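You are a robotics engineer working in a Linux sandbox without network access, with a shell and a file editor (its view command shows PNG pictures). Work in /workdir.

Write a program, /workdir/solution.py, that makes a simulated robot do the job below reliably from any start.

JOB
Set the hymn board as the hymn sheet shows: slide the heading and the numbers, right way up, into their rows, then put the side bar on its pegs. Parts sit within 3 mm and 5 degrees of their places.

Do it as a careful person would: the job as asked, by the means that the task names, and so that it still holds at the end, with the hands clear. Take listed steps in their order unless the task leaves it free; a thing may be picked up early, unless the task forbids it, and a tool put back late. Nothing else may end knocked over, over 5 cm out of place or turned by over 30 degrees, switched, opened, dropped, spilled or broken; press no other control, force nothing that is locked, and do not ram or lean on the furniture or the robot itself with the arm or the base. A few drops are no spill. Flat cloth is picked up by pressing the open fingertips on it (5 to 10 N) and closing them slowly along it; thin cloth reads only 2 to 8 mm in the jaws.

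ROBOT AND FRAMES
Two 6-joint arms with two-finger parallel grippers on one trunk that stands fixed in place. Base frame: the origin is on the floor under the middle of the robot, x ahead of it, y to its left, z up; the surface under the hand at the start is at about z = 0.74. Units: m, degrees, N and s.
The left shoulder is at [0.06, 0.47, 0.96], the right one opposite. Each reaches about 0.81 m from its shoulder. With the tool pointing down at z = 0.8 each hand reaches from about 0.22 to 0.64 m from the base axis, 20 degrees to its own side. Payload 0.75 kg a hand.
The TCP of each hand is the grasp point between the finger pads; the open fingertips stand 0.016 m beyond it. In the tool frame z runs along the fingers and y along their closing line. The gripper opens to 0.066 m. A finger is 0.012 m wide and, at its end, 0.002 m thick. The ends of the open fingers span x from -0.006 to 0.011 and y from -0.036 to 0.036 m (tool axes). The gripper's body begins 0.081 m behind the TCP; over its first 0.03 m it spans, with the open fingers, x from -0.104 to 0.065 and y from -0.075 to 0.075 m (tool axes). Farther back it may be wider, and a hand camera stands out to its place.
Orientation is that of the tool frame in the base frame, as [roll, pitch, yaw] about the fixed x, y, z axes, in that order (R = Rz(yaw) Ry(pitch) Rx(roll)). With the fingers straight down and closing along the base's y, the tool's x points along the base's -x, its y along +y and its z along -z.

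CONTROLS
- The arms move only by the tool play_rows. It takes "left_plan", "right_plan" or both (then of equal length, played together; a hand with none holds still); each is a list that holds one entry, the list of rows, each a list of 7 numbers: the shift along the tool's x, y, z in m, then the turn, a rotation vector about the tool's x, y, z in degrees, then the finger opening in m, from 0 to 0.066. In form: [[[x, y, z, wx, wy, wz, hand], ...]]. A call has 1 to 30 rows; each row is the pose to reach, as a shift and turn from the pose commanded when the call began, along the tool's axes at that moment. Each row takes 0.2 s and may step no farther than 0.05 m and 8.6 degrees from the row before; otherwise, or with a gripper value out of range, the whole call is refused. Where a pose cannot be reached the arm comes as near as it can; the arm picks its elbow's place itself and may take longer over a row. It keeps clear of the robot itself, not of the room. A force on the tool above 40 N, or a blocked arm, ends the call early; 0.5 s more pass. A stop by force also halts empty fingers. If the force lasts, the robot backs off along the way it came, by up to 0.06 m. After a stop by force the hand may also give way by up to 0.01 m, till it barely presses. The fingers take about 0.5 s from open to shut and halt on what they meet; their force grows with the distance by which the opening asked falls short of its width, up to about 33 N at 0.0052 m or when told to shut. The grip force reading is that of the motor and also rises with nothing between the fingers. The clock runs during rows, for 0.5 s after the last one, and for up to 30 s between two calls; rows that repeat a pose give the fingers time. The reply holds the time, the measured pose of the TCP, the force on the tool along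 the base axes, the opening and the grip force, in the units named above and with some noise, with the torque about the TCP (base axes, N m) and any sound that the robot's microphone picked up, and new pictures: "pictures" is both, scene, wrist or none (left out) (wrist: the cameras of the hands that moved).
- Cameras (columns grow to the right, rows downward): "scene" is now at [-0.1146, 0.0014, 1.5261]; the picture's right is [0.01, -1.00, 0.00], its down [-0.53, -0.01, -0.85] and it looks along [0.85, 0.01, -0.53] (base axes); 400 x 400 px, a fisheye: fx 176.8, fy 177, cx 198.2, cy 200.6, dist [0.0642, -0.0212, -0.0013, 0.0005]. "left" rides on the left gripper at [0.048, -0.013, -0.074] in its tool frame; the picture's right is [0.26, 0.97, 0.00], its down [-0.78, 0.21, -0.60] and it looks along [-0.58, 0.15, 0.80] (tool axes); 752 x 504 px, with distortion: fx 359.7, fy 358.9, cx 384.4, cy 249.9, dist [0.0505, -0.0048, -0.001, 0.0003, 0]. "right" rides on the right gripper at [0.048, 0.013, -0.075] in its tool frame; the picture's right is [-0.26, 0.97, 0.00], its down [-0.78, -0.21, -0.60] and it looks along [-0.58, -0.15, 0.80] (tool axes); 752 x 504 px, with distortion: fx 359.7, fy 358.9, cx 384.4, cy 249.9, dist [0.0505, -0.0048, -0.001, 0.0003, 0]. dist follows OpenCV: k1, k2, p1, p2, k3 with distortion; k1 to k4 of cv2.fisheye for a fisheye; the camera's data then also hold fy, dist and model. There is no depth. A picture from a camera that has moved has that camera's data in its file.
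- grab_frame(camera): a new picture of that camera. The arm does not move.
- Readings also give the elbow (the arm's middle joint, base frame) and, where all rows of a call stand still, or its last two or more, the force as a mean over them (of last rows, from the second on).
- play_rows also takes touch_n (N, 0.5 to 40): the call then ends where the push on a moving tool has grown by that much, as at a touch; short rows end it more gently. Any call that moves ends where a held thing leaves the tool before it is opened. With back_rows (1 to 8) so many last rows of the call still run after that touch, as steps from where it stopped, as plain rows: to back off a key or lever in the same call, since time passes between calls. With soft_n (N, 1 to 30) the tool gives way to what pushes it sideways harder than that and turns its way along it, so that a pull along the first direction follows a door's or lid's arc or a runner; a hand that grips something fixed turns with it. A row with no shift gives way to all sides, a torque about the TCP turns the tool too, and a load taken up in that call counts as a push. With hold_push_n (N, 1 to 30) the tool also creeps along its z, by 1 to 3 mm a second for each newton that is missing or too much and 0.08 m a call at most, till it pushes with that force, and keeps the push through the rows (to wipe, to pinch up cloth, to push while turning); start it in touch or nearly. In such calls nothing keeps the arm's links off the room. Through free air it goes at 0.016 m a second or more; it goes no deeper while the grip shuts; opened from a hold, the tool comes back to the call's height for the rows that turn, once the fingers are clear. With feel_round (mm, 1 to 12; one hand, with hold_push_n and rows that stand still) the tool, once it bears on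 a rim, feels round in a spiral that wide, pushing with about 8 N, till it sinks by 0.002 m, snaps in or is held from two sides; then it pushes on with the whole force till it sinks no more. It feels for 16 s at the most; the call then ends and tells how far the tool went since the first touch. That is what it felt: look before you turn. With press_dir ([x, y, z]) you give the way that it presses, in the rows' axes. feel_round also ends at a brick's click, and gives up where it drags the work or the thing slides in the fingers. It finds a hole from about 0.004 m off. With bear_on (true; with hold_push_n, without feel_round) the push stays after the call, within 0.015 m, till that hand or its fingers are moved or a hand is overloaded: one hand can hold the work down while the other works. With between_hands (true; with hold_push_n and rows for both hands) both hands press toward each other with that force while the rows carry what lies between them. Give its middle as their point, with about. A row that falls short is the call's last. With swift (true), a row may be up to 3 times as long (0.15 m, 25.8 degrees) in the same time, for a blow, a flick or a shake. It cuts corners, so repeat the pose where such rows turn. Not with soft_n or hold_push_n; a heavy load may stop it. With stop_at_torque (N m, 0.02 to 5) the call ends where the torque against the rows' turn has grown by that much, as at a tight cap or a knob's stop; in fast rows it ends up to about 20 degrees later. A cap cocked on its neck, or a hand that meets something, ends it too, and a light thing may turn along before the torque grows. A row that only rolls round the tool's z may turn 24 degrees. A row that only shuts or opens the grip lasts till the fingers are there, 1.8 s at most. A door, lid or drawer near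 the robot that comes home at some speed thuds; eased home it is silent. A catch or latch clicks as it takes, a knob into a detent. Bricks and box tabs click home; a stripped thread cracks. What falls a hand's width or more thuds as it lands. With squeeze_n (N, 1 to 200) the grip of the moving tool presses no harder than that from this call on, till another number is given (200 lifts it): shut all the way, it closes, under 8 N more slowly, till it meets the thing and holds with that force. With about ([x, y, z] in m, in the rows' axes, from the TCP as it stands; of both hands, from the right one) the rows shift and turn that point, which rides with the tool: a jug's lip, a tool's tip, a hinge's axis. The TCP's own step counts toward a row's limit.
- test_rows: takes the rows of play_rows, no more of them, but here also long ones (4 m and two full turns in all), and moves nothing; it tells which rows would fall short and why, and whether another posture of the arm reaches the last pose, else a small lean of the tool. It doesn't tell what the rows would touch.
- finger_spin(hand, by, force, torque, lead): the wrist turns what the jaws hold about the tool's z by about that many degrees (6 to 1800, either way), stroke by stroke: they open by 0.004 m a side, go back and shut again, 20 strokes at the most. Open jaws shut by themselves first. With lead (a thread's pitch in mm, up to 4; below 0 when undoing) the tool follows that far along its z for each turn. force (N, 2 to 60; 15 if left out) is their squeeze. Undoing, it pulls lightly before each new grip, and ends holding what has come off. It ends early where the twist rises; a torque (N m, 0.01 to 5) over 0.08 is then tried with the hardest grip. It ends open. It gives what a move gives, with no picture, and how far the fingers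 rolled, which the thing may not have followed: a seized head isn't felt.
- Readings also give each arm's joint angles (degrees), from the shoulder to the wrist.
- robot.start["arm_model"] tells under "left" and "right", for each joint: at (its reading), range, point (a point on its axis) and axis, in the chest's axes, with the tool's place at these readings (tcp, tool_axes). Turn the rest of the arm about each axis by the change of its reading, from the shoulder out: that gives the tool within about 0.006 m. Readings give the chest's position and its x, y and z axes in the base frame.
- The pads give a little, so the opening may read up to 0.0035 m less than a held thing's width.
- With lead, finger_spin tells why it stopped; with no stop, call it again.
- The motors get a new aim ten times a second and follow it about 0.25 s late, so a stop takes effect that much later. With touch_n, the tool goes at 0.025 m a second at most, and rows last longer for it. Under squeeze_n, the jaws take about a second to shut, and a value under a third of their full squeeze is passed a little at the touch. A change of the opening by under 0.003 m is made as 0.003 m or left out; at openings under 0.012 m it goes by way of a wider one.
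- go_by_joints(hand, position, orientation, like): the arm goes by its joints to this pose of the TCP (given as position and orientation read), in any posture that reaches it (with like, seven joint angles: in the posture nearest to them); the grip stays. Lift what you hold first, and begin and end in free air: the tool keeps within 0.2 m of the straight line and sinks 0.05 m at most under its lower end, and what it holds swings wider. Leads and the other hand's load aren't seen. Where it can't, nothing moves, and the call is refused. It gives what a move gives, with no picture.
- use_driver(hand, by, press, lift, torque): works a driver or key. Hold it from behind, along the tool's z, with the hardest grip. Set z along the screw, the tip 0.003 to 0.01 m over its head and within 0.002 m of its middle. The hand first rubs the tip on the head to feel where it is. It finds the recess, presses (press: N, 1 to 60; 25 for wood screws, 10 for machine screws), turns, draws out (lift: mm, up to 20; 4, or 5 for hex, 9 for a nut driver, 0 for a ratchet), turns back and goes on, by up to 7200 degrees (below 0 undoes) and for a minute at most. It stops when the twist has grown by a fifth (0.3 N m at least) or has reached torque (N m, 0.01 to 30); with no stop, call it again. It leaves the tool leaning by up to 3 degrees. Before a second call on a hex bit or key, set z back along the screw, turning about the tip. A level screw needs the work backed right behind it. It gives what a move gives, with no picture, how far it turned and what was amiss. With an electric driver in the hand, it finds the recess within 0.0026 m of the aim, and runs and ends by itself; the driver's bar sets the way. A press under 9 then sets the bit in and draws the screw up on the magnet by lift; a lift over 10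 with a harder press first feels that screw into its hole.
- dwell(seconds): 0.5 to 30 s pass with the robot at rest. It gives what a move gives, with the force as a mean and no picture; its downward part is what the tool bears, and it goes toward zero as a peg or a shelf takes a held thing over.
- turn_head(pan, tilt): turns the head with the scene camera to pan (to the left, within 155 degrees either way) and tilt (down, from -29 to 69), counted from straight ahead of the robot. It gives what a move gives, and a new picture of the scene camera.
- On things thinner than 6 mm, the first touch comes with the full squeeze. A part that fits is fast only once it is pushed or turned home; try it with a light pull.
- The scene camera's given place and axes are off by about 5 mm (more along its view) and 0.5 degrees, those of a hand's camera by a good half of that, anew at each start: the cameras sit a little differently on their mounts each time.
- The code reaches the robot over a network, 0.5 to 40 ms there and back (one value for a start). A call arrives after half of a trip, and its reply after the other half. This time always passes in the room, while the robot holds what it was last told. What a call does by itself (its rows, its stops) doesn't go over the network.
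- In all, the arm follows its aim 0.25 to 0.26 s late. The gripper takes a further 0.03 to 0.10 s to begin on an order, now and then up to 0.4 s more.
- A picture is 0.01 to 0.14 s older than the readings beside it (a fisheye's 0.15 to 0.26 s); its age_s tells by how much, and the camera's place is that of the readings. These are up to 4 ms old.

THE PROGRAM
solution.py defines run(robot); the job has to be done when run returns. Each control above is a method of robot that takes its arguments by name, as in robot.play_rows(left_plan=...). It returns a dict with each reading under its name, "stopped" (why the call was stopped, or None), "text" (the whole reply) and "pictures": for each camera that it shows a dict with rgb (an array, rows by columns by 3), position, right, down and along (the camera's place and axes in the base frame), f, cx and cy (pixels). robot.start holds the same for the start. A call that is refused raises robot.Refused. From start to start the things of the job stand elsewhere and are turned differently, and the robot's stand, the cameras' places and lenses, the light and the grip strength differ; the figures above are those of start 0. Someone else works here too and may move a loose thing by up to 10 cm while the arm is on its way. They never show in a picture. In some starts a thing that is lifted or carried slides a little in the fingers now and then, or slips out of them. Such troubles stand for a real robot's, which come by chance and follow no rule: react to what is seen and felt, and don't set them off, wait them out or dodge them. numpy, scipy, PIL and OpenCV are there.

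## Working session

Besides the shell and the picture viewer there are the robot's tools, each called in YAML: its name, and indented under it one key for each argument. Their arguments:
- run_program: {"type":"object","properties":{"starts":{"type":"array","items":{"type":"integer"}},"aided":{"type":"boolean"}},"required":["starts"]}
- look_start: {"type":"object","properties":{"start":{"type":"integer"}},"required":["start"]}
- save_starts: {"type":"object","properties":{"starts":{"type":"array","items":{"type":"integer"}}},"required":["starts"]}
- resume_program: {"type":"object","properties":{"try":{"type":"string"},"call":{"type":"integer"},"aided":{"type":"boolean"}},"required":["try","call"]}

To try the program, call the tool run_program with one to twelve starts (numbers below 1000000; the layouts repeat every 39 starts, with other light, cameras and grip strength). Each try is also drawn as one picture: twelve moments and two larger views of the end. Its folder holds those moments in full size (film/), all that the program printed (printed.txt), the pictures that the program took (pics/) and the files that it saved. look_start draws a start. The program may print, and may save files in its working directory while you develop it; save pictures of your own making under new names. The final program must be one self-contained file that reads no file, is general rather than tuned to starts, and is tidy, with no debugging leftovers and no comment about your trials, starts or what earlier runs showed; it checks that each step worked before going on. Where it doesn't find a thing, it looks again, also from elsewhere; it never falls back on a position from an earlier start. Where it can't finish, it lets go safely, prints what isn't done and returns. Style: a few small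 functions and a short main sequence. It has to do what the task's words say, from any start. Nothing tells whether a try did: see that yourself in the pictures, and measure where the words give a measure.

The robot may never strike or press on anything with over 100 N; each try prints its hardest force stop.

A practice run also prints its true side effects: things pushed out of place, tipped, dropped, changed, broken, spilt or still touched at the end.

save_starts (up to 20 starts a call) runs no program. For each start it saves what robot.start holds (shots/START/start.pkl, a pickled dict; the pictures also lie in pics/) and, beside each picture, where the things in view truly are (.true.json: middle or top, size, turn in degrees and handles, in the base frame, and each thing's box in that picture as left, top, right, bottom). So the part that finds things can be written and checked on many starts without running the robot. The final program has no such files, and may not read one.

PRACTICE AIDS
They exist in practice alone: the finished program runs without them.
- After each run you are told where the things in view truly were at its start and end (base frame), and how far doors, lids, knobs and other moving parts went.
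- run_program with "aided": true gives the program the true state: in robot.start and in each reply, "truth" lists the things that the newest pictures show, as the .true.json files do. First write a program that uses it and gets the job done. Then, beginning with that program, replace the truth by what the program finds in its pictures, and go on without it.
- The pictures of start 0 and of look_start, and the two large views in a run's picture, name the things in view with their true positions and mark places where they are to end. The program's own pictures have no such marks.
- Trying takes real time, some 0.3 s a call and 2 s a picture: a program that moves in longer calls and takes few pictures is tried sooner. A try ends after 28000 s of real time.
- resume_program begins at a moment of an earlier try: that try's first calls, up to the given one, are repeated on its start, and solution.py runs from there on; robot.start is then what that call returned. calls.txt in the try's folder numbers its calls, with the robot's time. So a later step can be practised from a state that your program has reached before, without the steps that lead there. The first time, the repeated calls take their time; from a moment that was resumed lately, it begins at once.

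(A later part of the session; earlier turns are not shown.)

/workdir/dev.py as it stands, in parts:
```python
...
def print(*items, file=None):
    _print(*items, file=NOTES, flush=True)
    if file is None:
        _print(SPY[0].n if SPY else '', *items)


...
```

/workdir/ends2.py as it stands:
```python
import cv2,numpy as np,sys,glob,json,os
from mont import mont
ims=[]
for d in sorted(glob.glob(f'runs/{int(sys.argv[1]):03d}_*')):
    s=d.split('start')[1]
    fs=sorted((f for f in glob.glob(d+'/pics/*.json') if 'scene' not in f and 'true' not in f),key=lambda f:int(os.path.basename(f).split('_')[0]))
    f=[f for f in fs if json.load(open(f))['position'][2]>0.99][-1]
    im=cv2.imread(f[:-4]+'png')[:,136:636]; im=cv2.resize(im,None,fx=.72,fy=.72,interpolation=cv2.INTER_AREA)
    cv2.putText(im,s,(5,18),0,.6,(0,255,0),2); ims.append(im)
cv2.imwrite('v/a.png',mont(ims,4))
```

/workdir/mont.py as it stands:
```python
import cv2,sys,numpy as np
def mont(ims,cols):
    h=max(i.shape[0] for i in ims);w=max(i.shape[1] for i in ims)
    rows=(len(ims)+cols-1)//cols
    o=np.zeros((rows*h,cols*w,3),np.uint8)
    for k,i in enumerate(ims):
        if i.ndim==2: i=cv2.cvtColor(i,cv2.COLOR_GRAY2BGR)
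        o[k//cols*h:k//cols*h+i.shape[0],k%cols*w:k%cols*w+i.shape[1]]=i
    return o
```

View /workdir/v/b.png

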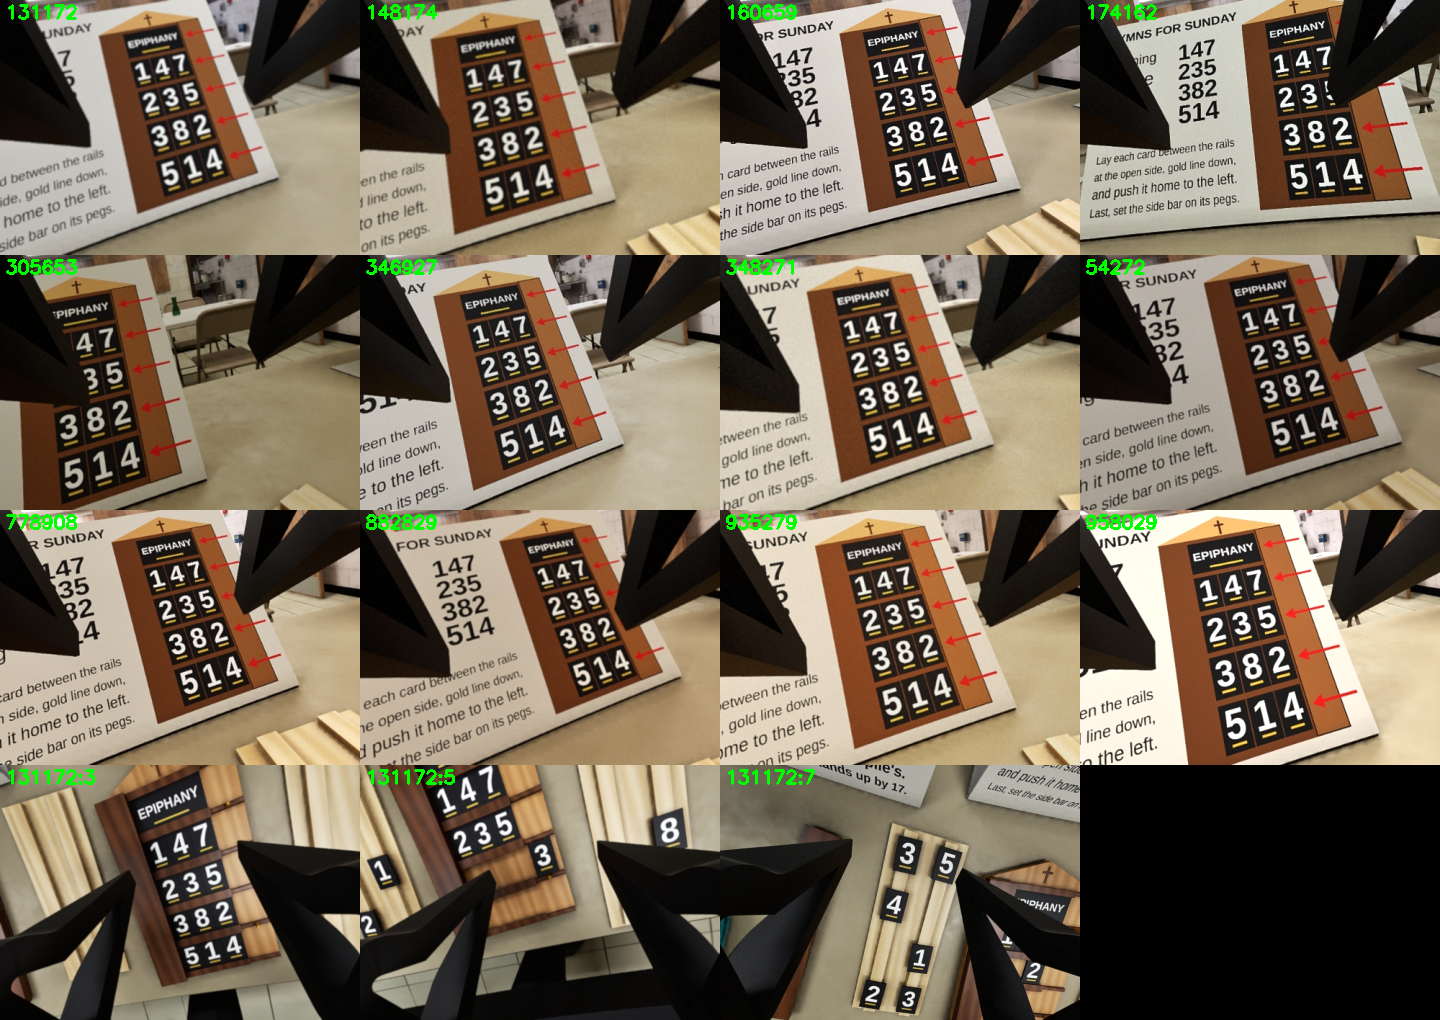

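run_program:
  starts: [429381,321131,678955,370938,323673,933788,51440,508449,328043,690287,916741,917077]

```text
start 429381: the program ran to its end; ended at 1251 s after 616 calls; force stops 0; side effects: none; picture: runs/040_start429381/film.png
truly, at the start (base frame, m): hymn board middle [0.55, 0.117, 0.754], turned -89.0 degrees; side bar middle [0.542, 0.452, 0.747], turned -90.0 degrees; number card middle [0.469, 0.289, 0.754], turned -85.0 degrees; number card middle [0.548, 0.361, 0.754], turned -88.0 degrees; number card middle [0.551, 0.293, 0.754], turned -88.0 degrees; number card middle [0.384, 0.353, 0.754], turned -89.0 degrees; number card middle [0.63, 0.365, 0.754], turned -86.0 degrees; number card middle [0.45, -0.129, 0.754], turned -109.0 degrees; number card middle [0.388, 0.285, 0.754], turned -87.0 degrees; number card middle [0.529, -0.153, 0.754], turned -106.0 degrees; number card middle [0.466, 0.357, 0.754], turned -87.0 degrees; number card middle [0.633, 0.297, 0.754], turned -88.0 degrees; number card middle [0.47, -0.064, 0.754], turned -107.0 degrees; number card middle [0.549, -0.088, 0.754], turned -105.0 degrees; heading card middle [0.641, -0.151, 0.754], turned -106.0 degrees; card rest middle [0.509, 0.325, 0.746], turned -87.0 degrees
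truly, at the end (base frame, m): hymn board middle [0.546, 0.106, 0.754], turned -92.0 degrees; side bar middle [0.522, 0.023, 0.759], turned -92.0 degrees; number card middle [0.403, 0.111, 0.754], turned -92.0 degrees; number card middle [0.586, 0.105, 0.754], turned -92.0 degrees; number card middle [0.585, 0.067, 0.754], turned -92.0 degrees; number card middle [0.463, 0.071, 0.754], turned -92.0 degrees; number card middle [0.525, 0.107, 0.754], turned -92.0 degrees; number card middle [0.405, 0.149, 0.754], turned -92.0 degrees; number card middle [0.466, 0.147, 0.754], turned -92.0 degrees; number card middle [0.464, 0.109, 0.754], turned -92.0 degrees; number card middle [0.526, 0.145, 0.754], turned -92.0 degrees; number card middle [0.524, 0.069, 0.754], turned -92.0 degrees; number card middle [0.587, 0.143, 0.754], turned -92.0 degrees; number card middle [0.402, 0.073, 0.754], turned -92.0 degrees; heading card middle [0.647, 0.103, 0.754], turned -92.0 degrees; brass keeper middle [0.397, -0.415, 0.748], turned -98.0 degrees
trying again: a part is not where it was
trying again: a part is not where it was
trying again: a part is not where it was

start 321131: the program ran to its end; ended at 1106 s after 406 calls; force stops 0; side effects: none; picture: runs/040_start321131/film.png
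truly, at the start (base frame, m): hymn board middle [0.529, 0.098, 0.754], turned 95.0 degrees; side bar middle [0.575, 0.463, 0.747], turned -84.0 degrees; number card middle [0.47, 0.298, 0.754], turned -87.0 degrees; number card middle [0.551, 0.367, 0.754], turned -90.0 degrees; number card middle [0.552, 0.299, 0.754], turned -90.0 degrees; number card middle [0.387, 0.365, 0.754], turned -91.0 degrees; number card middle [0.633, 0.368, 0.754], turned -88.0 degrees; number card middle [0.433, -0.177, 0.754], turned -86.0 degrees; number card middle [0.388, 0.297, 0.754], turned -89.0 degrees; number card middle [0.515, -0.168, 0.754], turned -83.0 degrees; number card middle [0.469, 0.366, 0.754], turned -89.0 degrees; number card middle [0.634, 0.3, 0.754], turned -90.0 degrees; number card middle [0.426, -0.11, 0.754], turned -84.0 degrees; number card middle [0.507, -0.101, 0.754], turned -82.0 degrees; heading card middle [0.617, -0.123, 0.754], turned -83.0 degrees; card rest middle [0.511, 0.333, 0.746], turned -89.0 degrees
truly, at the end (base frame, m): hymn board middle [0.529, 0.097, 0.754], turned 95.0 degrees; side bar middle [0.575, 0.463, 0.747], turned -84.0 degrees; number card middle [0.493, 0.055, 0.754], turned 95.0 degrees; number card middle [0.49, 0.093, 0.754], turned 95.0 degrees; number card middle [0.421, 0.323, 0.754], turned -113.0 degrees; number card middle [0.633, 0.368, 0.754], turned -88.0 degrees; number card middle [0.433, -0.177, 0.754], turned -86.0 degrees; number card middle [0.388, 0.297, 0.754], turned -89.0 degrees; number card middle [0.515, -0.168, 0.754], turned -83.0 degrees; number card middle [0.469, 0.366, 0.754], turned -89.0 degrees; number card middle [0.634, 0.3, 0.754], turned -90.0 degrees; number card middle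 [0.426, -0.11, 0.754], turned -84.0 degrees; number card middle [0.507, -0.101, 0.754], turned -82.0 degrees; heading card middle [0.617, -0.123, 0.754], turned -83.0 degrees; brass keeper middle [0.397, -0.415, 0.748], turned -98.0 degrees; raffle sign middle [0.392, -0.615, 0.768], turned -90.0 degrees
trying again: the left arm was stopped: stopped in row 19 (left hand): the held thing left the tool; the commanded pose is now the measured one
trying again: a part is not where it was
trying again: a part is not where it was
trying again: a part is not where it was
trying again: a part is not where it was
trying again: a part is not where it was
trying again: a part is not where it was
trying again: a part is not where it was
trying again: a part is not where it was
trying again: a part is not where it was
trying again: a part is not where it was
trying again: a part is not where it was
trying again: a part is not where it was
trying again: a part is not where it was
trying again: a part is not where it was
trying again: a part is not where it was
trying again: a part is not where it was
trying again: a part is not where it was
trying again: a part is not where it was
trying again: a part is not where it was
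trying again: a part is not where it was
trying again: a part is not where it was
trying again: a part is not where it was
trying again: a part is not where it was
trying again: a part is not where it was
trying again: a part is not where it was
Not done: row 1, row 3, row 4, row 5, the side bar. Reason: a step failed again and again.

start 678955: the program ran to its end; ended at 1246 s after 620 calls; force stops 0; side effects: none; picture: runs/040_start678955/film.png
truly, at the start (base frame, m): hymn board middle [0.434, 0.039, 0.754], turned -87.0 degrees; side bar middle [0.408, 0.419, 0.747], turned -101.0 degrees; number card middle [0.387, 0.21, 0.754], turned -87.0 degrees; number card middle [0.469, 0.278, 0.754], turned -91.0 degrees; number card middle [0.469, 0.21, 0.754], turned -91.0 degrees; number card middle [0.305, 0.278, 0.754], turned -92.0 degrees; number card middle [0.551, 0.278, 0.754], turned -89.0 degrees; number card middle [0.313, -0.226, 0.754], turned -87.0 degrees; number card middle [0.305, 0.21, 0.754], turned -90.0 degrees; number card middle [0.395, -0.219, 0.754], turned -85.0 degrees; number card middle [0.387, 0.278, 0.754], turned -90.0 degrees; number card middle [0.551, 0.21, 0.754], turned -91.0 degrees; number card middle [0.308, -0.158, 0.754], turned -85.0 degrees; number card middle [0.39, -0.151, 0.754], turned -84.0 degrees; heading card middle [0.499, -0.176, 0.754], turned -84.0 degrees; card rest middle [0.428, 0.244, 0.746], turned -90.0 degrees
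truly, at the end (base frame, m): hymn board middle [0.433, 0.037, 0.754], turned -89.0 degrees; side bar middle [0.414, -0.046, 0.759], turned -89.0 degrees; number card middle [0.29, 0.036, 0.754], turned -89.0 degrees; number card middle [0.291, -0.002, 0.754], turned -89.0 degrees; number card middle [0.474, 0.0, 0.754], turned -89.0 degrees; number card middle [0.352, -0.002, 0.754], turned -89.0 degrees; number card middle [0.413, 0.038, 0.754], turned -89.0 degrees; number card middle [0.29, 0.074, 0.754], turned -89.0 degrees; number card middle [0.351, 0.075, 0.754], turned -89.0 degrees; number card middle [0.352, 0.037, 0.754], turned -89.0 degrees; number card middle [0.412, 0.076, 0.754], turned -89.0 degrees; number card middle [0.413, 0.0, 0.754], turned -89.0 degrees; number card middle [0.473, 0.076, 0.754], turned -89.0 degrees; number card middle [0.474, 0.038, 0.754], turned -89.0 degrees; heading card middle [0.535, 0.039, 0.754], turned -89.0 degrees; ticket drum middle [0.471, -0.425, 0.795], turned 180.0 degrees

start 370938: the program ran to its end; ended at 1464 s after 726 calls; force stops 0; side effects: none; picture: runs/040_start370938/film.png
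truly, at the start (base frame, m): hymn board middle [0.583, 0.061, 0.754], turned -90.0 degrees; side bar middle [0.621, 0.403, 0.747], turned -95.0 degrees; number card middle [0.552, 0.229, 0.754], turned -82.0 degrees; number card middle [0.628, 0.304, 0.754], turned -85.0 degrees; number card middle [0.634, 0.237, 0.754], turned -86.0 degrees; number card middle [0.464, 0.289, 0.754], turned -87.0 degrees; number card middle [0.709, 0.312, 0.754], turned -84.0 degrees; number card middle [0.461, -0.261, 0.754], turned -77.0 degrees; number card middle [0.471, 0.221, 0.754], turned -84.0 degrees; number card middle [0.54, -0.24, 0.754], turned -74.0 degrees; number card middle [0.546, 0.297, 0.754], turned -85.0 degrees; number card middle [0.716, 0.244, 0.754], turned -86.0 degrees; number card middle [0.444, -0.195, 0.754], turned -75.0 degrees; number card middle [0.523, -0.174, 0.754], turned -73.0 degrees; heading card middle [0.635, -0.179, 0.754], turned -74.0 degrees; card rest middle [0.59, 0.267, 0.746], turned -85.0 degrees
truly, at the end (base frame, m): hymn board middle [0.586, 0.056, 0.754], turned -92.0 degrees; side bar middle [0.561, -0.026, 0.759], turned -93.0 degrees; number card middle [0.628, 0.093, 0.754], turned -92.0 degrees; number card middle [0.442, 0.025, 0.754], turned -93.0 degrees; number card middle [0.625, 0.017, 0.754], turned -93.0 degrees; number card middle [0.503, 0.022, 0.754], turned -92.0 degrees; number card middle [0.506, 0.098, 0.754], turned -92.0 degrees; number card middle [0.564, 0.02, 0.754], turned -93.0 degrees; number card middle [0.566, 0.058, 0.754], turned -92.0 degrees; number card middle [0.505, 0.061, 0.754], turned -92.0 degrees; number card middle [0.567, 0.096, 0.754], turned -93.0 degrees; number card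 middle [0.445, 0.101, 0.754], turned -92.0 degrees; number card middle [0.444, 0.063, 0.754], turned -92.0 degrees; number card middle [0.626, 0.055, 0.754], turned -93.0 degrees; heading card middle [0.687, 0.053, 0.754], turned -92.0 degrees; brass keeper middle [0.447, -0.465, 0.748], turned -98.0 degrees
trying again: a part is not where it was
trying again: a part is not where it was

start 323673: the program ran to its end; ended at 1636 s after 794 calls; force stops 0; side effects: none; picture: runs/040_start323673/film.png
truly, at the start (base frame, m): hymn board middle [0.456, -0.028, 0.754], turned -92.0 degrees; side bar middle [0.402, 0.37, 0.747], turned 78.0 degrees; number card middle [0.363, 0.183, 0.754], turned -93.0 degrees; number card middle [0.452, 0.242, 0.754], turned -96.0 degrees; number card middle [0.445, 0.174, 0.754], turned -97.0 degrees; number card middle [0.288, 0.258, 0.754], turned -98.0 degrees; number card middle [0.533, 0.234, 0.754], turned -95.0 degrees; number card middle [0.35, -0.351, 0.754], turned -82.0 degrees; number card middle [0.282, 0.191, 0.754], turned -95.0 degrees; number card middle [0.431, -0.337, 0.754], turned -79.0 degrees; number card middle [0.37, 0.25, 0.754], turned -96.0 degrees; number card middle [0.526, 0.166, 0.754], turned -97.0 degrees; number card middle [0.338, -0.285, 0.754], turned -80.0 degrees; number card middle [0.419, -0.27, 0.754], turned -78.0 degrees; heading card middle [0.53, -0.285, 0.754], turned -79.0 degrees; card rest middle [0.407, 0.212, 0.746], turned -96.0 degrees
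truly, at the end (base frame, m): hymn board middle [0.458, -0.026, 0.754], turned -92.0 degrees; side bar middle [0.434, -0.108, 0.759], turned 88.0 degrees; number card middle [0.315, -0.021, 0.754], turned -92.0 degrees; number card middle [0.314, -0.059, 0.754], turned -92.0 degrees; number card middle [0.497, -0.064, 0.754], turned -92.0 degrees; number card middle [0.375, -0.061, 0.754], turned -92.0 degrees; number card middle [0.437, -0.024, 0.754], turned -92.0 degrees; number card middle [0.316, 0.017, 0.754], turned -92.0 degrees; number card middle [0.377, 0.016, 0.754], turned -92.0 degrees; number card middle [0.376, -0.022, 0.754], turned -92.0 degrees; number card middle [0.438, 0.014, 0.754], turned -92.0 degrees; number card middle [0.436, -0.062, 0.754], turned -92.0 degrees; number card middle [0.499, 0.012, 0.754], turned -92.0 degrees; number card middle [0.498, -0.026, 0.754], turned -92.0 degrees; heading card middle [0.559, -0.028, 0.754], turned -92.0 degrees; folded teal t-shirt middle [0.408, 0.543, 0.791], turned -90.0 degrees
trying again: the right arm was stopped: stopped in row 6 (right hand): the held thing left the tool; the commanded pose is now the measured one
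trying again: the right arm was stopped: stopped in row 14 (right hand): the held thing left the tool; the commanded pose is now the measured one

start 933788: the program ran to its end; ended at 1464 s after 719 calls; force stops 0; side effects: none; picture: runs/040_start933788/film.png
truly, at the start (base frame, m): hymn board middle [0.483, -0.06, 0.754], turned -92.0 degrees; side bar middle [0.483, 0.337, 0.747], turned -104.0 degrees; number card middle [0.464, 0.127, 0.754], turned -87.0 degrees; number card middle [0.546, 0.195, 0.754], turned -91.0 degrees; number card middle [0.546, 0.127, 0.754], turned -91.0 degrees; number card middle [0.382, 0.195, 0.754], turned -92.0 degrees; number card middle [0.628, 0.195, 0.754], turned -89.0 degrees; number card middle [0.41, -0.31, 0.754], turned -104.0 degrees; number card middle [0.382, 0.127, 0.754], turned -90.0 degrees; number card middle [0.49, -0.326, 0.754], turned -101.0 degrees; number card middle [0.464, 0.195, 0.754], turned -90.0 degrees; number card middle [0.628, 0.127, 0.754], turned -91.0 degrees; number card middle [0.424, -0.243, 0.754], turned -102.0 degrees; number card middle [0.504, -0.26, 0.754], turned -100.0 degrees; heading card middle [0.601, -0.315, 0.754], turned -101.0 degrees; card rest middle [0.537, -0.301, 0.746], turned -102.0 degrees
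truly, at the end (base frame, m): hymn board middle [0.484, -0.053, 0.754], turned -91.0 degrees; side bar middle [0.462, -0.135, 0.759], turned -91.0 degrees; number card middle [0.34, -0.05, 0.754], turned -91.0 degrees; number card middle [0.34, -0.088, 0.754], turned -91.0 degrees; number card middle [0.523, -0.09, 0.754], turned -91.0 degrees; number card middle [0.401, -0.089, 0.754], turned -91.0 degrees; number card middle [0.402, -0.013, 0.754], turned -91.0 degrees; number card middle [0.462, -0.09, 0.754], turned -91.0 degrees; number card middle [0.462, -0.052, 0.754], turned -91.0 degrees; number card middle [0.401, -0.051, 0.754], turned -91.0 degrees; number card middle [0.463, -0.014, 0.754], turned -91.0 degrees; number card middle [0.341, -0.012, 0.754], turned -91.0 degrees; number card middle [0.524, -0.014, 0.754], turned -91.0 degrees; number card middle [0.524, -0.052, 0.754], turned -91.0 degrees; heading card middle [0.585, -0.053, 0.754], turned -91.0 degrees; folded teal t-shirt middle [0.458, 0.543, 0.791], turned -90.0 degrees

start 51440: the program ran to its end; ended at 1679 s after 891 calls; force stops 0; side effects: none; picture: runs/040_start51440/film.png
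truly, at the start (base frame, m): hymn board middle [0.549, -0.004, 0.754], turned -92.0 degrees; side bar middle [0.57, 0.398, 0.747], turned 75.0 degrees; number card middle [0.494, 0.207, 0.754], turned -86.0 degrees; number card middle [0.574, 0.277, 0.754], turned -89.0 degrees; number card middle [0.576, 0.209, 0.754], turned -89.0 degrees; number card middle [0.41, 0.272, 0.754], turned -90.0 degrees; number card middle [0.656, 0.28, 0.754], turned -87.0 degrees; number card middle [0.387, -0.243, 0.754], turned -91.0 degrees; number card middle [0.412, 0.204, 0.754], turned -88.0 degrees; number card middle [0.469, -0.241, 0.754], turned -88.0 degrees; number card middle [0.492, 0.275, 0.754], turned -88.0 degrees; number card middle [0.658, 0.212, 0.754], turned -89.0 degrees; number card middle [0.386, -0.175, 0.754], turned -89.0 degrees; number card middle [0.468, -0.173, 0.754], turned -87.0 degrees; heading card middle [0.575, -0.204, 0.754], turned -88.0 degrees; card rest middle [0.534, 0.242, 0.746], turned -88.0 degrees
truly, at the end (base frame, m): hymn board middle [0.549, -0.012, 0.754], turned -93.0 degrees; side bar middle [0.523, -0.094, 0.759], turned 87.0 degrees; number card middle [0.407, -0.003, 0.754], turned -93.0 degrees; number card middle [0.404, -0.041, 0.754], turned -93.0 degrees; number card middle [0.465, -0.045, 0.754], turned -93.0 degrees; number card middle [0.469, 0.031, 0.754], turned -93.0 degrees; number card middle [0.526, -0.048, 0.754], turned -93.0 degrees; number card middle [0.528, -0.01, 0.754], turned -93.0 degrees; number card middle [0.467, -0.007, 0.754], turned -93.0 degrees; number card middle [0.53, 0.028, 0.754], turned -93.0 degrees; number card middle [0.408, 0.035, 0.754], turned -93.0 degrees; number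 card middle [0.591, 0.024, 0.754], turned -93.0 degrees; number card middle [0.589, -0.014, 0.754], turned -93.0 degrees; heading card middle [0.65, -0.017, 0.754], turned -93.0 degrees; brass keeper middle [0.397, -0.44, 0.748], turned -82.0 degrees; folded teal t-shirt middle [0.508, 0.593, 0.791], turned -90.0 degrees
trying again: the right arm was stopped: stopped in row 1 (right hand): the held thing left the tool; the commanded pose is now the measured one
trying again: the left arm was stopped: stopped in row 10 (left hand): the held thing left the tool; the commanded pose is now the measured one
trying again: the fingers missed the part
trying again: the left arm was stopped: stopped in row 10 (left hand): the held thing left the tool; the commanded pose is now the measured one

start 508449: the program ran to its end; ended at 1050 s after 528 calls; force stops 0; side effects: none; picture: runs/040_start508449/film.png
truly, at the start (base frame, m): hymn board middle [0.436, 0.141, 0.754], turned -88.0 degrees; side bar middle [0.482, 0.542, 0.747], turned -90.0 degrees; number card middle [0.426, 0.343, 0.754], turned -87.0 degrees; number card middle [0.508, 0.411, 0.754], turned -90.0 degrees; number card middle [0.508, 0.343, 0.754], turned -91.0 degrees; number card middle [0.344, 0.41, 0.754], turned -92.0 degrees; number card middle [0.59, 0.412, 0.754], turned -89.0 degrees; number card middle [0.338, -0.092, 0.754], turned -99.0 degrees; number card middle [0.344, 0.342, 0.754], turned -89.0 degrees; number card middle [0.42, -0.101, 0.754], turned -96.0 degrees; number card middle [0.426, 0.411, 0.754], turned -90.0 degrees; number card middle [0.59, 0.344, 0.754], turned -91.0 degrees; number card middle [0.346, -0.024, 0.754], turned -97.0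 degrees; number card middle [0.428, -0.034, 0.754], turned -95.0 degrees; heading card middle [0.53, -0.08, 0.754], turned -96.0 degrees; card rest middle [0.465, -0.072, 0.746], turned -97.0 degrees
truly, at the end (base frame, m): hymn board middle [0.436, 0.141, 0.754], turned -89.0 degrees; side bar middle [0.417, 0.058, 0.759], turned -89.0 degrees; number card middle [0.293, 0.138, 0.754], turned -89.0 degrees; number card middle [0.293, 0.1, 0.754], turned -88.0 degrees; number card middle [0.477, 0.105, 0.754], turned -88.0 degrees; number card middle [0.413, 0.18, 0.754], turned -88.0 degrees; number card middle [0.353, 0.178, 0.754], turned -88.0 degrees; number card middle [0.416, 0.104, 0.754], turned -89.0 degrees; number card middle [0.415, 0.142, 0.754], turned -88.0 degrees; number card middle [0.353, 0.14, 0.754], turned -88.0 degrees; number card middle [0.355, 0.102, 0.754], turned -88.0 degrees; number card middle [0.292, 0.176, 0.754], turned -89.0 degrees; number card middle [0.474, 0.181, 0.754], turned -89.0 degrees; number card middle [0.475, 0.143, 0.754], turned -89.0 degrees; heading card middle [0.537, 0.145, 0.754], turned -89.0 degrees; raffle sign middle [0.292, -0.565, 0.768], turned -90.0 degrees
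trying again: a part is not where it was

start 328043: the program ran to its end; ended at 1187 s after 570 calls; force stops 0; side effects: none; picture: runs/040_start328043/film.png
truly, at the start (base frame, m): hymn board middle [0.5, 0.154, 0.754], turned -83.0 degrees; side bar middle [0.508, 0.554, 0.747], turned 93.0 degrees; number card middle [0.438, 0.341, 0.754], turned -87.0 degrees; number card middle [0.52, 0.409, 0.754], turned -91.0 degrees; number card middle [0.52, 0.341, 0.754], turned -91.0 degrees; number card middle [0.356, 0.409, 0.754], turned -92.0 degrees; number card middle [0.602, 0.409, 0.754], turned -89.0 degrees; number card middle [0.416, -0.133, 0.754], turned -92.0 degrees; number card middle [0.356, 0.341, 0.754], turned -90.0 degrees; number card middle [0.498, -0.133, 0.754], turned -90.0 degrees; number card middle [0.438, 0.409, 0.754], turned -90.0 degrees; number card middle [0.602, 0.341, 0.754], turned -91.0 degrees; number card middle [0.416, -0.065, 0.754], turned -90.0 degrees; number card middle [0.498, -0.065, 0.754], turned -89.0 degrees; heading card middle [0.605, -0.099, 0.754], turned -89.0 degrees; card rest middle [0.479, 0.375, 0.746], turned -90.0 degrees
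truly, at the end (base frame, m): hymn board middle [0.498, 0.148, 0.754], turned -84.0 degrees; side bar middle [0.486, 0.063, 0.759], turned 96.0 degrees; number card middle [0.356, 0.135, 0.754], turned -84.0 degrees; number card middle [0.538, 0.153, 0.754], turned -84.0 degrees; number card middle [0.542, 0.115, 0.754], turned -85.0 degrees; number card middle [0.421, 0.103, 0.754], turned -84.0 degrees; number card middle [0.413, 0.179, 0.754], turned -84.0 degrees; number card middle [0.353, 0.173, 0.754], turned -84.0 degrees; number card middle [0.477, 0.147, 0.754], turned -84.0 degrees; number card middle [0.417, 0.141, 0.754], turned -84.0 degrees; number card middle [0.474, 0.185, 0.754], turned -84.0 degrees; number card middle [0.481, 0.109, 0.754], turned -84.0 degrees; number card middle [0.534, 0.19, 0.754], turned -84.0 degrees; number card middle [0.36, 0.097, 0.754], turned -84.0 degrees; heading card middle [0.598, 0.158, 0.754], turned -84.0 degrees; raffle sign middle [0.342, -0.565, 0.768], turned -90.0 degrees

start 690287: the program ran to its end; ended at 1231 s after 610 calls; force stops 0; side effects: none; picture: runs/040_start690287/film.png
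truly, at the start (base frame, m): hymn board middle [0.527, 0.018, 0.754], turned -90.0 degrees; side bar middle [0.548, 0.391, 0.747], turned -104.0 degrees; number card middle [0.521, 0.189, 0.754], turned -85.0 degrees; number card middle [0.601, 0.26, 0.754], turned -88.0 degrees; number card middle [0.603, 0.192, 0.754], turned -89.0 degrees; number card middle [0.437, 0.253, 0.754], turned -90.0 degrees; number card middle [0.682, 0.264, 0.754], turned -87.0 degrees; number card middle [0.411, -0.256, 0.754], turned -104.0 degrees; number card middle [0.44, 0.186, 0.754], turned -87.0 degrees; number card middle [0.492, -0.272, 0.754], turned -101.0 degrees; number card middle [0.519, 0.257, 0.754], turned -88.0 degrees; number card middle [0.685, 0.196, 0.754], turned -89.0 degrees; number card middle [0.425, -0.189, 0.754], turned -102.0 degrees; number card middle [0.505, -0.206, 0.754], turned -100.0 degrees; heading card middle [0.603, -0.261, 0.754], turned -101.0 degrees; card rest middle [0.539, -0.248, 0.746], turned -102.0 degrees
truly, at the end (base frame, m): hymn board middle [0.516, 0.014, 0.754], turned -91.0 degrees; side bar middle [0.493, -0.068, 0.759], turned -91.0 degrees; number card middle [0.372, 0.018, 0.754], turned -91.0 degrees; number card middle [0.372, -0.02, 0.754], turned -91.0 degrees; number card middle [0.555, -0.024, 0.754], turned -91.0 degrees; number card middle [0.433, -0.021, 0.754], turned -91.0 degrees; number card middle [0.495, 0.016, 0.754], turned -91.0 degrees; number card middle [0.494, -0.022, 0.754], turned -91.0 degrees; number card middle [0.434, 0.055, 0.754], turned -91.0 degrees; number card middle [0.434, 0.017, 0.754], turned -91.0 degrees; number card middle [0.495, 0.054, 0.754], turned -91.0 degrees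; number card middle [0.373, 0.056, 0.754], turned -91.0 degrees; number card middle [0.556, 0.053, 0.754], turned -91.0 degrees; number card middle [0.555, 0.014, 0.754], turned -91.0 degrees; heading card middle [0.617, 0.013, 0.754], turned -91.0 degrees; brass keeper middle [0.397, -0.44, 0.748], turned -82.0 degrees

start 916741: the program ran to its end; ended at 1111 s after 539 calls; force stops 0; side effects: none; picture: runs/040_start916741/film.png
truly, at the start (base frame, m): hymn board middle [0.457, 0.115, 0.754], turned -90.0 degrees; side bar middle [0.459, 0.458, 0.747], turned -98.0 degrees; number card middle [0.362, 0.284, 0.754], turned -88.0 degrees; number card middle [0.445, 0.351, 0.754], turned -91.0 degrees; number card middle [0.444, 0.283, 0.754], turned -92.0 degrees; number card middle [0.281, 0.353, 0.754], turned -93.0 degrees; number card middle [0.527, 0.35, 0.754], turned -89.0 degrees; number card middle [0.297, -0.136, 0.754], turned -91.0 degrees; number card middle [0.28, 0.285, 0.754], turned -90.0 degrees; number card middle [0.379, -0.134, 0.754], turned -88.0 degrees; number card middle [0.363, 0.352, 0.754], turned -91.0 degrees; number card middle [0.526, 0.282, 0.754], turned -92.0 degrees; number card middle [0.296, -0.068, 0.754], turned -89.0 degrees; number card middle [0.378, -0.066, 0.754], turned -87.0 degrees; heading card middle [0.485, -0.097, 0.754], turned -88.0 degrees; card rest middle [0.419, -0.099, 0.746], turned -89.0 degrees
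truly, at the end (base frame, m): hymn board middle [0.459, 0.117, 0.754], turned -90.0 degrees; side bar middle [0.438, 0.034, 0.761], turned -90.0 degrees; number card middle [0.499, 0.156, 0.754], turned -90.0 degrees; number card middle [0.499, 0.118, 0.754], turned -90.0 degrees; number card middle [0.499, 0.08, 0.754], turned -90.0 degrees; number card middle [0.438, 0.156, 0.754], turned -90.0 degrees; number card middle [0.438, 0.118, 0.754], turned -90.0 degrees; number card middle [0.316, 0.156, 0.754], turned -90.0 degrees; number card middle [0.377, 0.156, 0.754], turned -90.0 degrees; number card middle [0.377, 0.118, 0.754], turned -90.0 degrees; number card middle [0.377, 0.08, 0.754], turned -90.0 degrees; number card middle [0.438, 0.08, 0.754], turned -90.0 degrees; number card middle [0.316, 0.118, 0.754], turned -90.0 degrees; number card middle [0.316, 0.08, 0.754], turned -90.0 degrees; heading card middle [0.56, 0.118, 0.754], turned -90.0 degrees; brass keeper middle [0.297, -0.415, 0.748], turned -98.0 degrees
trying again: a part is not where it was

start 917077: the program ran to its end; ended at 1472 s after 688 calls; force stops 0; side effects: none; picture: runs/040_start917077/film.png
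truly, at the start (base frame, m): hymn board middle [0.494, -0.023, 0.754], turned -91.0 degrees; side bar middle [0.45, 0.33, 0.747], turned -101.0 degrees; number card middle [0.426, 0.145, 0.754], turned -90.0 degrees; number card middle [0.511, 0.209, 0.754], turned -93.0 degrees; number card middle [0.508, 0.141, 0.754], turned -94.0 degrees; number card middle [0.347, 0.217, 0.754], turned -95.0 degrees; number card middle [0.593, 0.206, 0.754], turned -91.0 degrees; number card middle [0.396, -0.323, 0.754], turned -88.0 degrees; number card middle [0.344, 0.149, 0.754], turned -92.0 degrees; number card middle [0.478, -0.317, 0.754], turned -85.0 degrees; number card middle [0.429, 0.213, 0.754], turned -93.0 degrees; number card middle [0.59, 0.138, 0.754], turned -94.0 degrees; number card middle [0.391, -0.256, 0.754], turned -86.0 degrees; number card middle [0.473, -0.249, 0.754], turned -84.0 degrees; heading card middle [0.582, -0.275, 0.754], turned -85.0 degrees; card rest middle [0.468, 0.177, 0.746], turned -93.0 degrees
truly, at the end (base frame, m): hymn board middle [0.498, -0.017, 0.754], turned -89.0 degrees; side bar middle [0.48, -0.1, 0.759], turned -89.0 degrees; number card middle [0.355, -0.019, 0.754], turned -89.0 degrees; number card middle [0.356, -0.057, 0.754], turned -89.0 degrees; number card middle [0.539, -0.053, 0.754], turned -89.0 degrees; number card middle [0.417, -0.056, 0.754], turned -89.0 degrees; number card middle [0.477, -0.016, 0.754], turned -89.0 degrees; number card middle [0.478, -0.054, 0.754], turned -89.0 degrees; number card middle [0.415, 0.02, 0.754], turned -89.0 degrees; number card middle [0.416, -0.018, 0.754], turned -89.0 degrees; number card middle [0.476, 0.022, 0.754], turned -89.0 degrees; number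 card middle [0.354, 0.019, 0.754], turned -89.0 degrees; number card middle [0.537, 0.023, 0.754], turned -89.0 degrees; number card middle [0.538, -0.015, 0.754], turned -89.0 degrees; heading card middle [0.599, -0.014, 0.754], turned -89.0 degrees; brass keeper middle [0.347, -0.49, 0.748], turned -82.0 degrees
trying again: the right arm was stopped: stopped in row 9 (right hand): the held thing left the tool; the commanded pose is now the measured one
```

```bash
cd /workdir && cat > pv.py <<'E'
import cv2,numpy as np,sys,glob,json,os
from mont import mont
r,s=sys.argv[1].split('_'); d=f'runs/{int(r):03d}_start{s}'
fs=sorted((f for f in glob.glob(d+'/pics/*.png')),key=lambda f:int(os.path.basename(f).split('_')[0]))
ims=[]
for k in map(int,sys.argv[2].split(',')):
    im=cv2.resize(cv2.imread(fs[k]),(752,504)); im=cv2.resize(im,None,fx=float(sys.argv[3]),fy=float(sys.argv[3]),interpolation=cv2.INTER_AREA)
    cv2.putText(im,f'{k} '+os.path.basename(fs[k])[:-4],(5,18),0,.6,(0,255,0),2); ims.append(im)
cv2.imwrite(sys.argv[5] if len(sys.argv)>5 else 'v/a.png',mont(ims,int(sys.argv[4])))
print(len(fs))
E
python3 pv.py 40_321131 -4,-3,-2,-1 0.95 2 v/a.png; python3 pv.py 40_916741 -4,-3,-2,-1 0.95 2 v/b.png; tail -30 runs/040_start916741/calls.txt | tr '\n' ';'
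```

```text
120
138
510 1037.0 s grab_frame;511 1047.7 s play_rows;512 1054.3 s play_rows;513 1059.4 s play_rows;514 1059.4 s grab_frame;515 1061.0 s play_rows;516 1062.9 s play_rows;517 1064.3 s play_rows;518 1065.4 s play_rows;519 1066.5 s play_rows;520 1068.1 s play_rows;521 1069.4 s play_rows;522 1069.4 s grab_frame;523 1076.3 s play_rows;524 1082.8 s play_rows;525 1088.6 s play_rows;526 1088.6 s grab_frame;527 1090.9 s play_rows;528 1092.0 s play_rows;529 1093.2 s play_rows;530 1094.3 s play_rows;531 1096.6 s play_rows;532 1098.8 s play_rows;533 1100.7 s play_rows;534 1100.7 s grab_frame;535 1102.6 s play_rows;536 1104.2 s play_rows;537 1105.5 s play_rows;538 1105.5 s grab_frame;539 1110.5 s play_rows;
```

View /workdir/v/a.png

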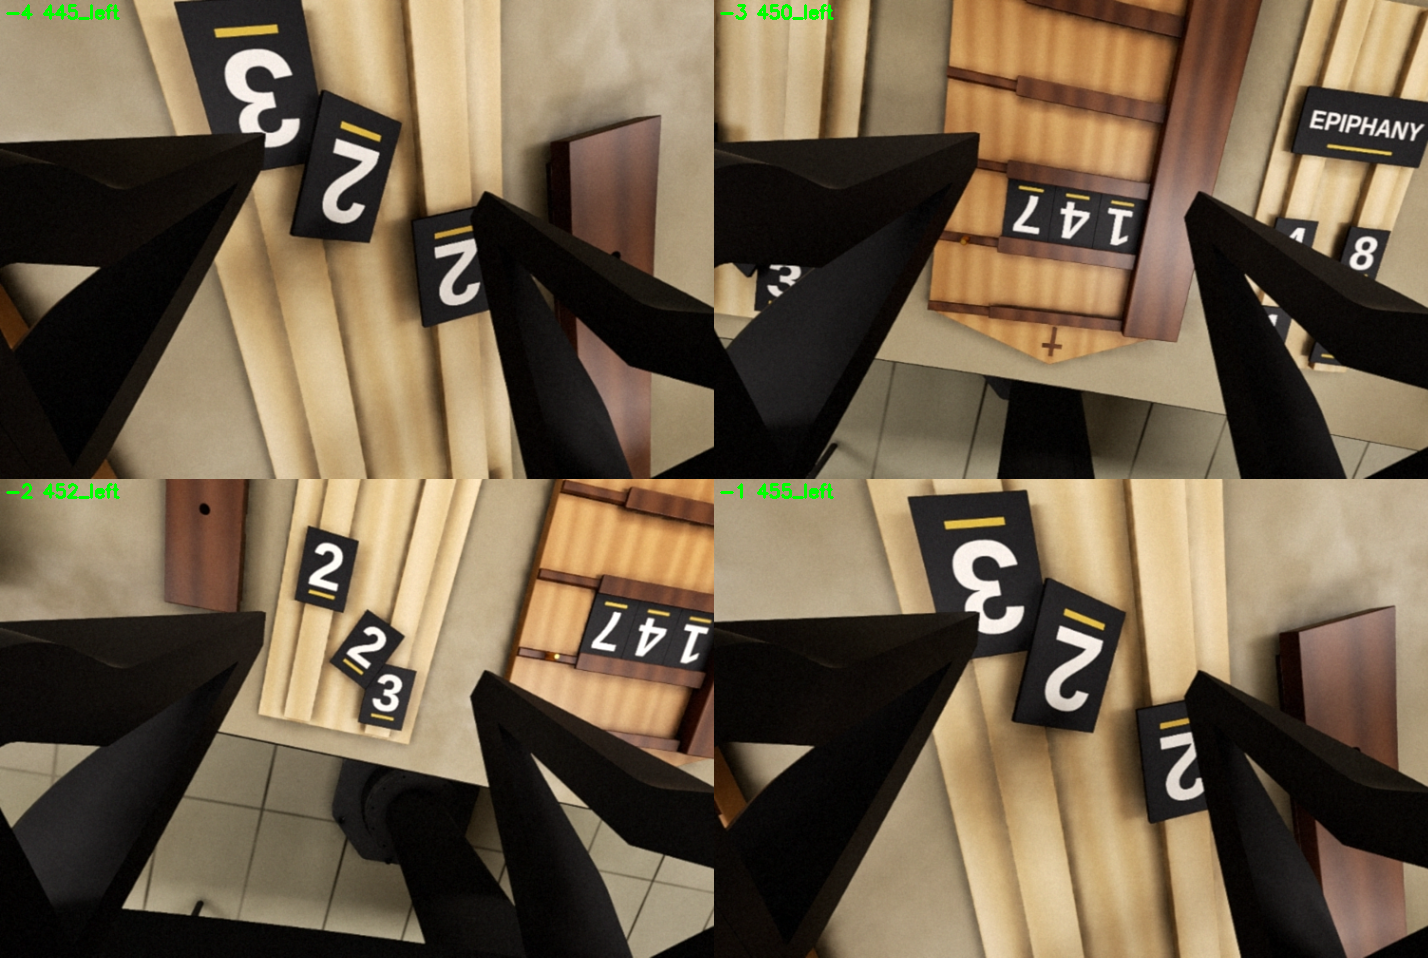

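View /workdir/v/b.png

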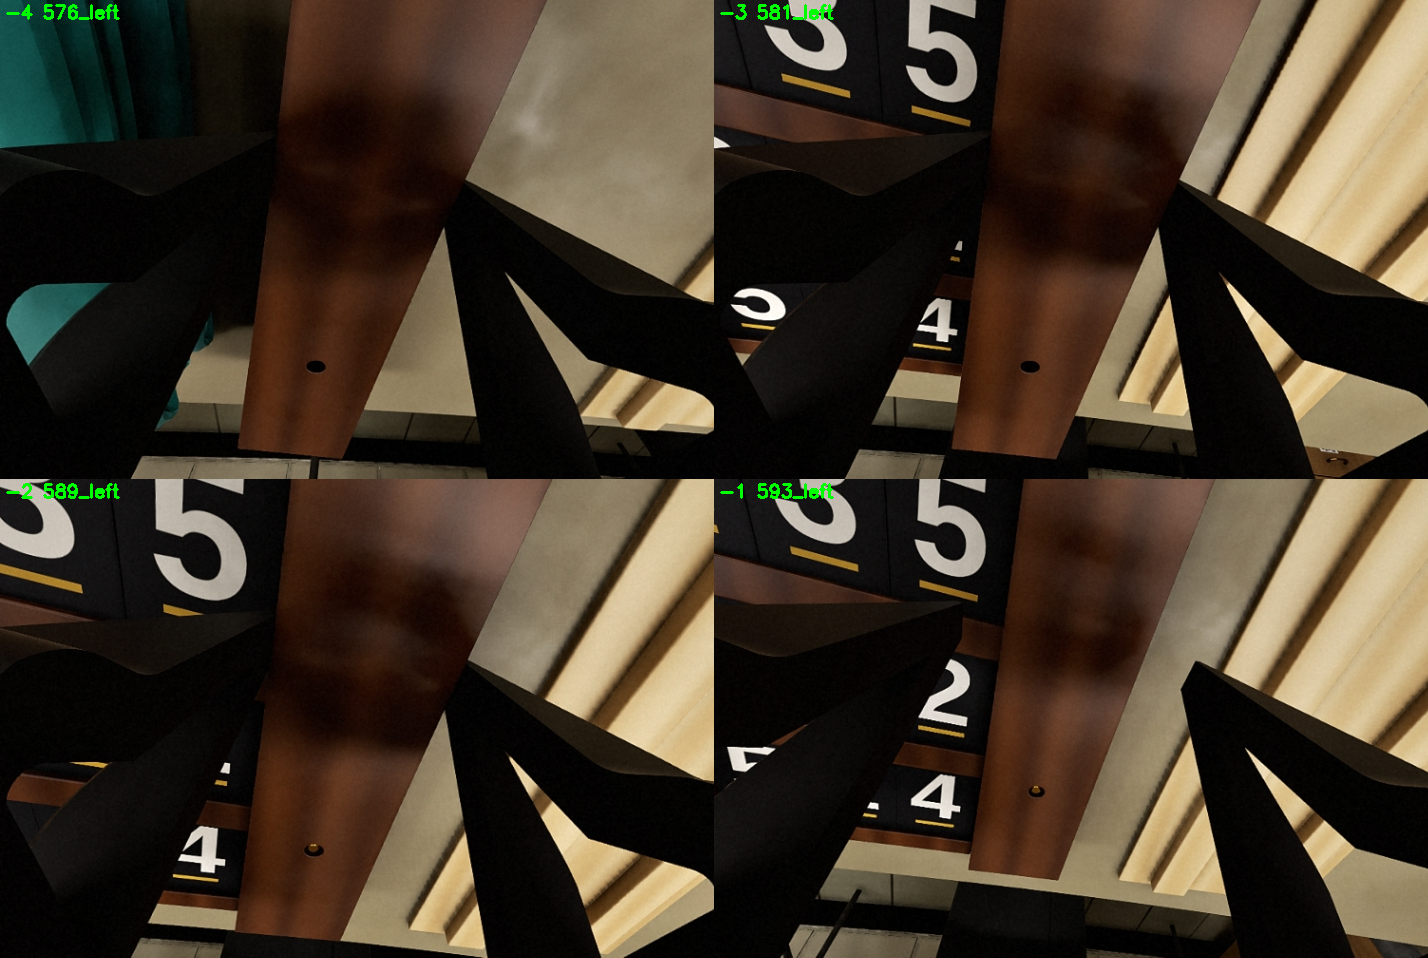

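```bash
cd /workdir && md5sum solution.py final_a.py && ls && python3 ends2.py 40 && ls runs/040_start321131 runs/040_start321131/pics | head -60
```

```text
2f73f928a984d2302abd1f1763135e91  solution.py
2f73f928a984d2302abd1f1763135e91  final_a.py
D2.pkl
ba.py
ba2.py
build.sh
cal.py
calls.py
dev.py
dev_bar.py
dev_exp.py
draw.txt
e1.py
e10.py
e11.py
e2.py
e3.py
e4.py
e5.py
e6.py
e7.py
e8.py
e9.py
ed.py
ends.py
ends2.py
f0a.txt
f0b.txt
f2.py
fa.txt
fake.py
fake2.py
fb.txt
feas.py
feas2.py
feas3.py
final_a.py
fitboard.py
fitfing.py
geo.py
kin.py
lay.py
lg.sh
lib.py
meas.py
mk.py
mk2.py
mk3.py
mont.py
o1.txt
o2.txt
ov.py
pb.pkl
pf.pkl
pics
pl.py
pv.py
rl.py
rowtest.py
rowtest2.py
rowtest3.py
runs
sheets.py
shots
solution.py
src
src_v0
src_v1
src_v2
src_v3
src_v4
src_v5
src_v6
src_v7
st.py
start0
strip.py
t1.py
t10.py
t11.py
t12.py
t13.py
t14.py
t15.py
t2.py
t20.py
t21.py
t22.py
t23.py
t24.py
t25.py
t26.py
t27.py
t28.py
t29.py
t3.py
t30.py
t31.py
t4.py
t40.py
t41.py
t42.py
t43.py
t5.py
t6.py
t7.py
t8.py
t9.py
th.py
tik.py
tik2.py
tik3.py
tik4.py
tik5.py
tik6.py
tj.py
tk.py
tn.py
tn2.py
tob.py
tq.py
truthlib.py
ts.py
v
vl.py
x1.py
x2.py
x3.py
x4.py
x5.py
x6.py
x7.py
x8.py
xlib.py
runs/040_start321131:
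calls.txt
film
film.png
pics
printed.txt
solution.py

runs/040_start321131/pics:
000_left.json
000_left.png
000_right.json
000_right.png
000_scene.json
000_scene.png
007_scene.json
007_scene.png
009_scene.json
009_scene.png
012_left.json
012_left.png
014_left.json
014_left.png
017_left.json
017_left.png
020_left.json
020_left.png
023_left.json
023_left.png
029_left.json
029_left.png
036_right.json
036_right.png
040_right.json
040_right.png
044_right.json
044_right.png
048_right.json
048_right.png
051_right.json
051_right.png
054_right.json
054_right.png
060_left.json
060_left.png
064_right.json
064_right.png
068_left.json
068_left.png
072_right.json
072_right.png
074_right.json
074_right.png
079_left.json
079_left.png
087_left.json
087_left.png
091_left.json
091_left.png
094_left.json
```

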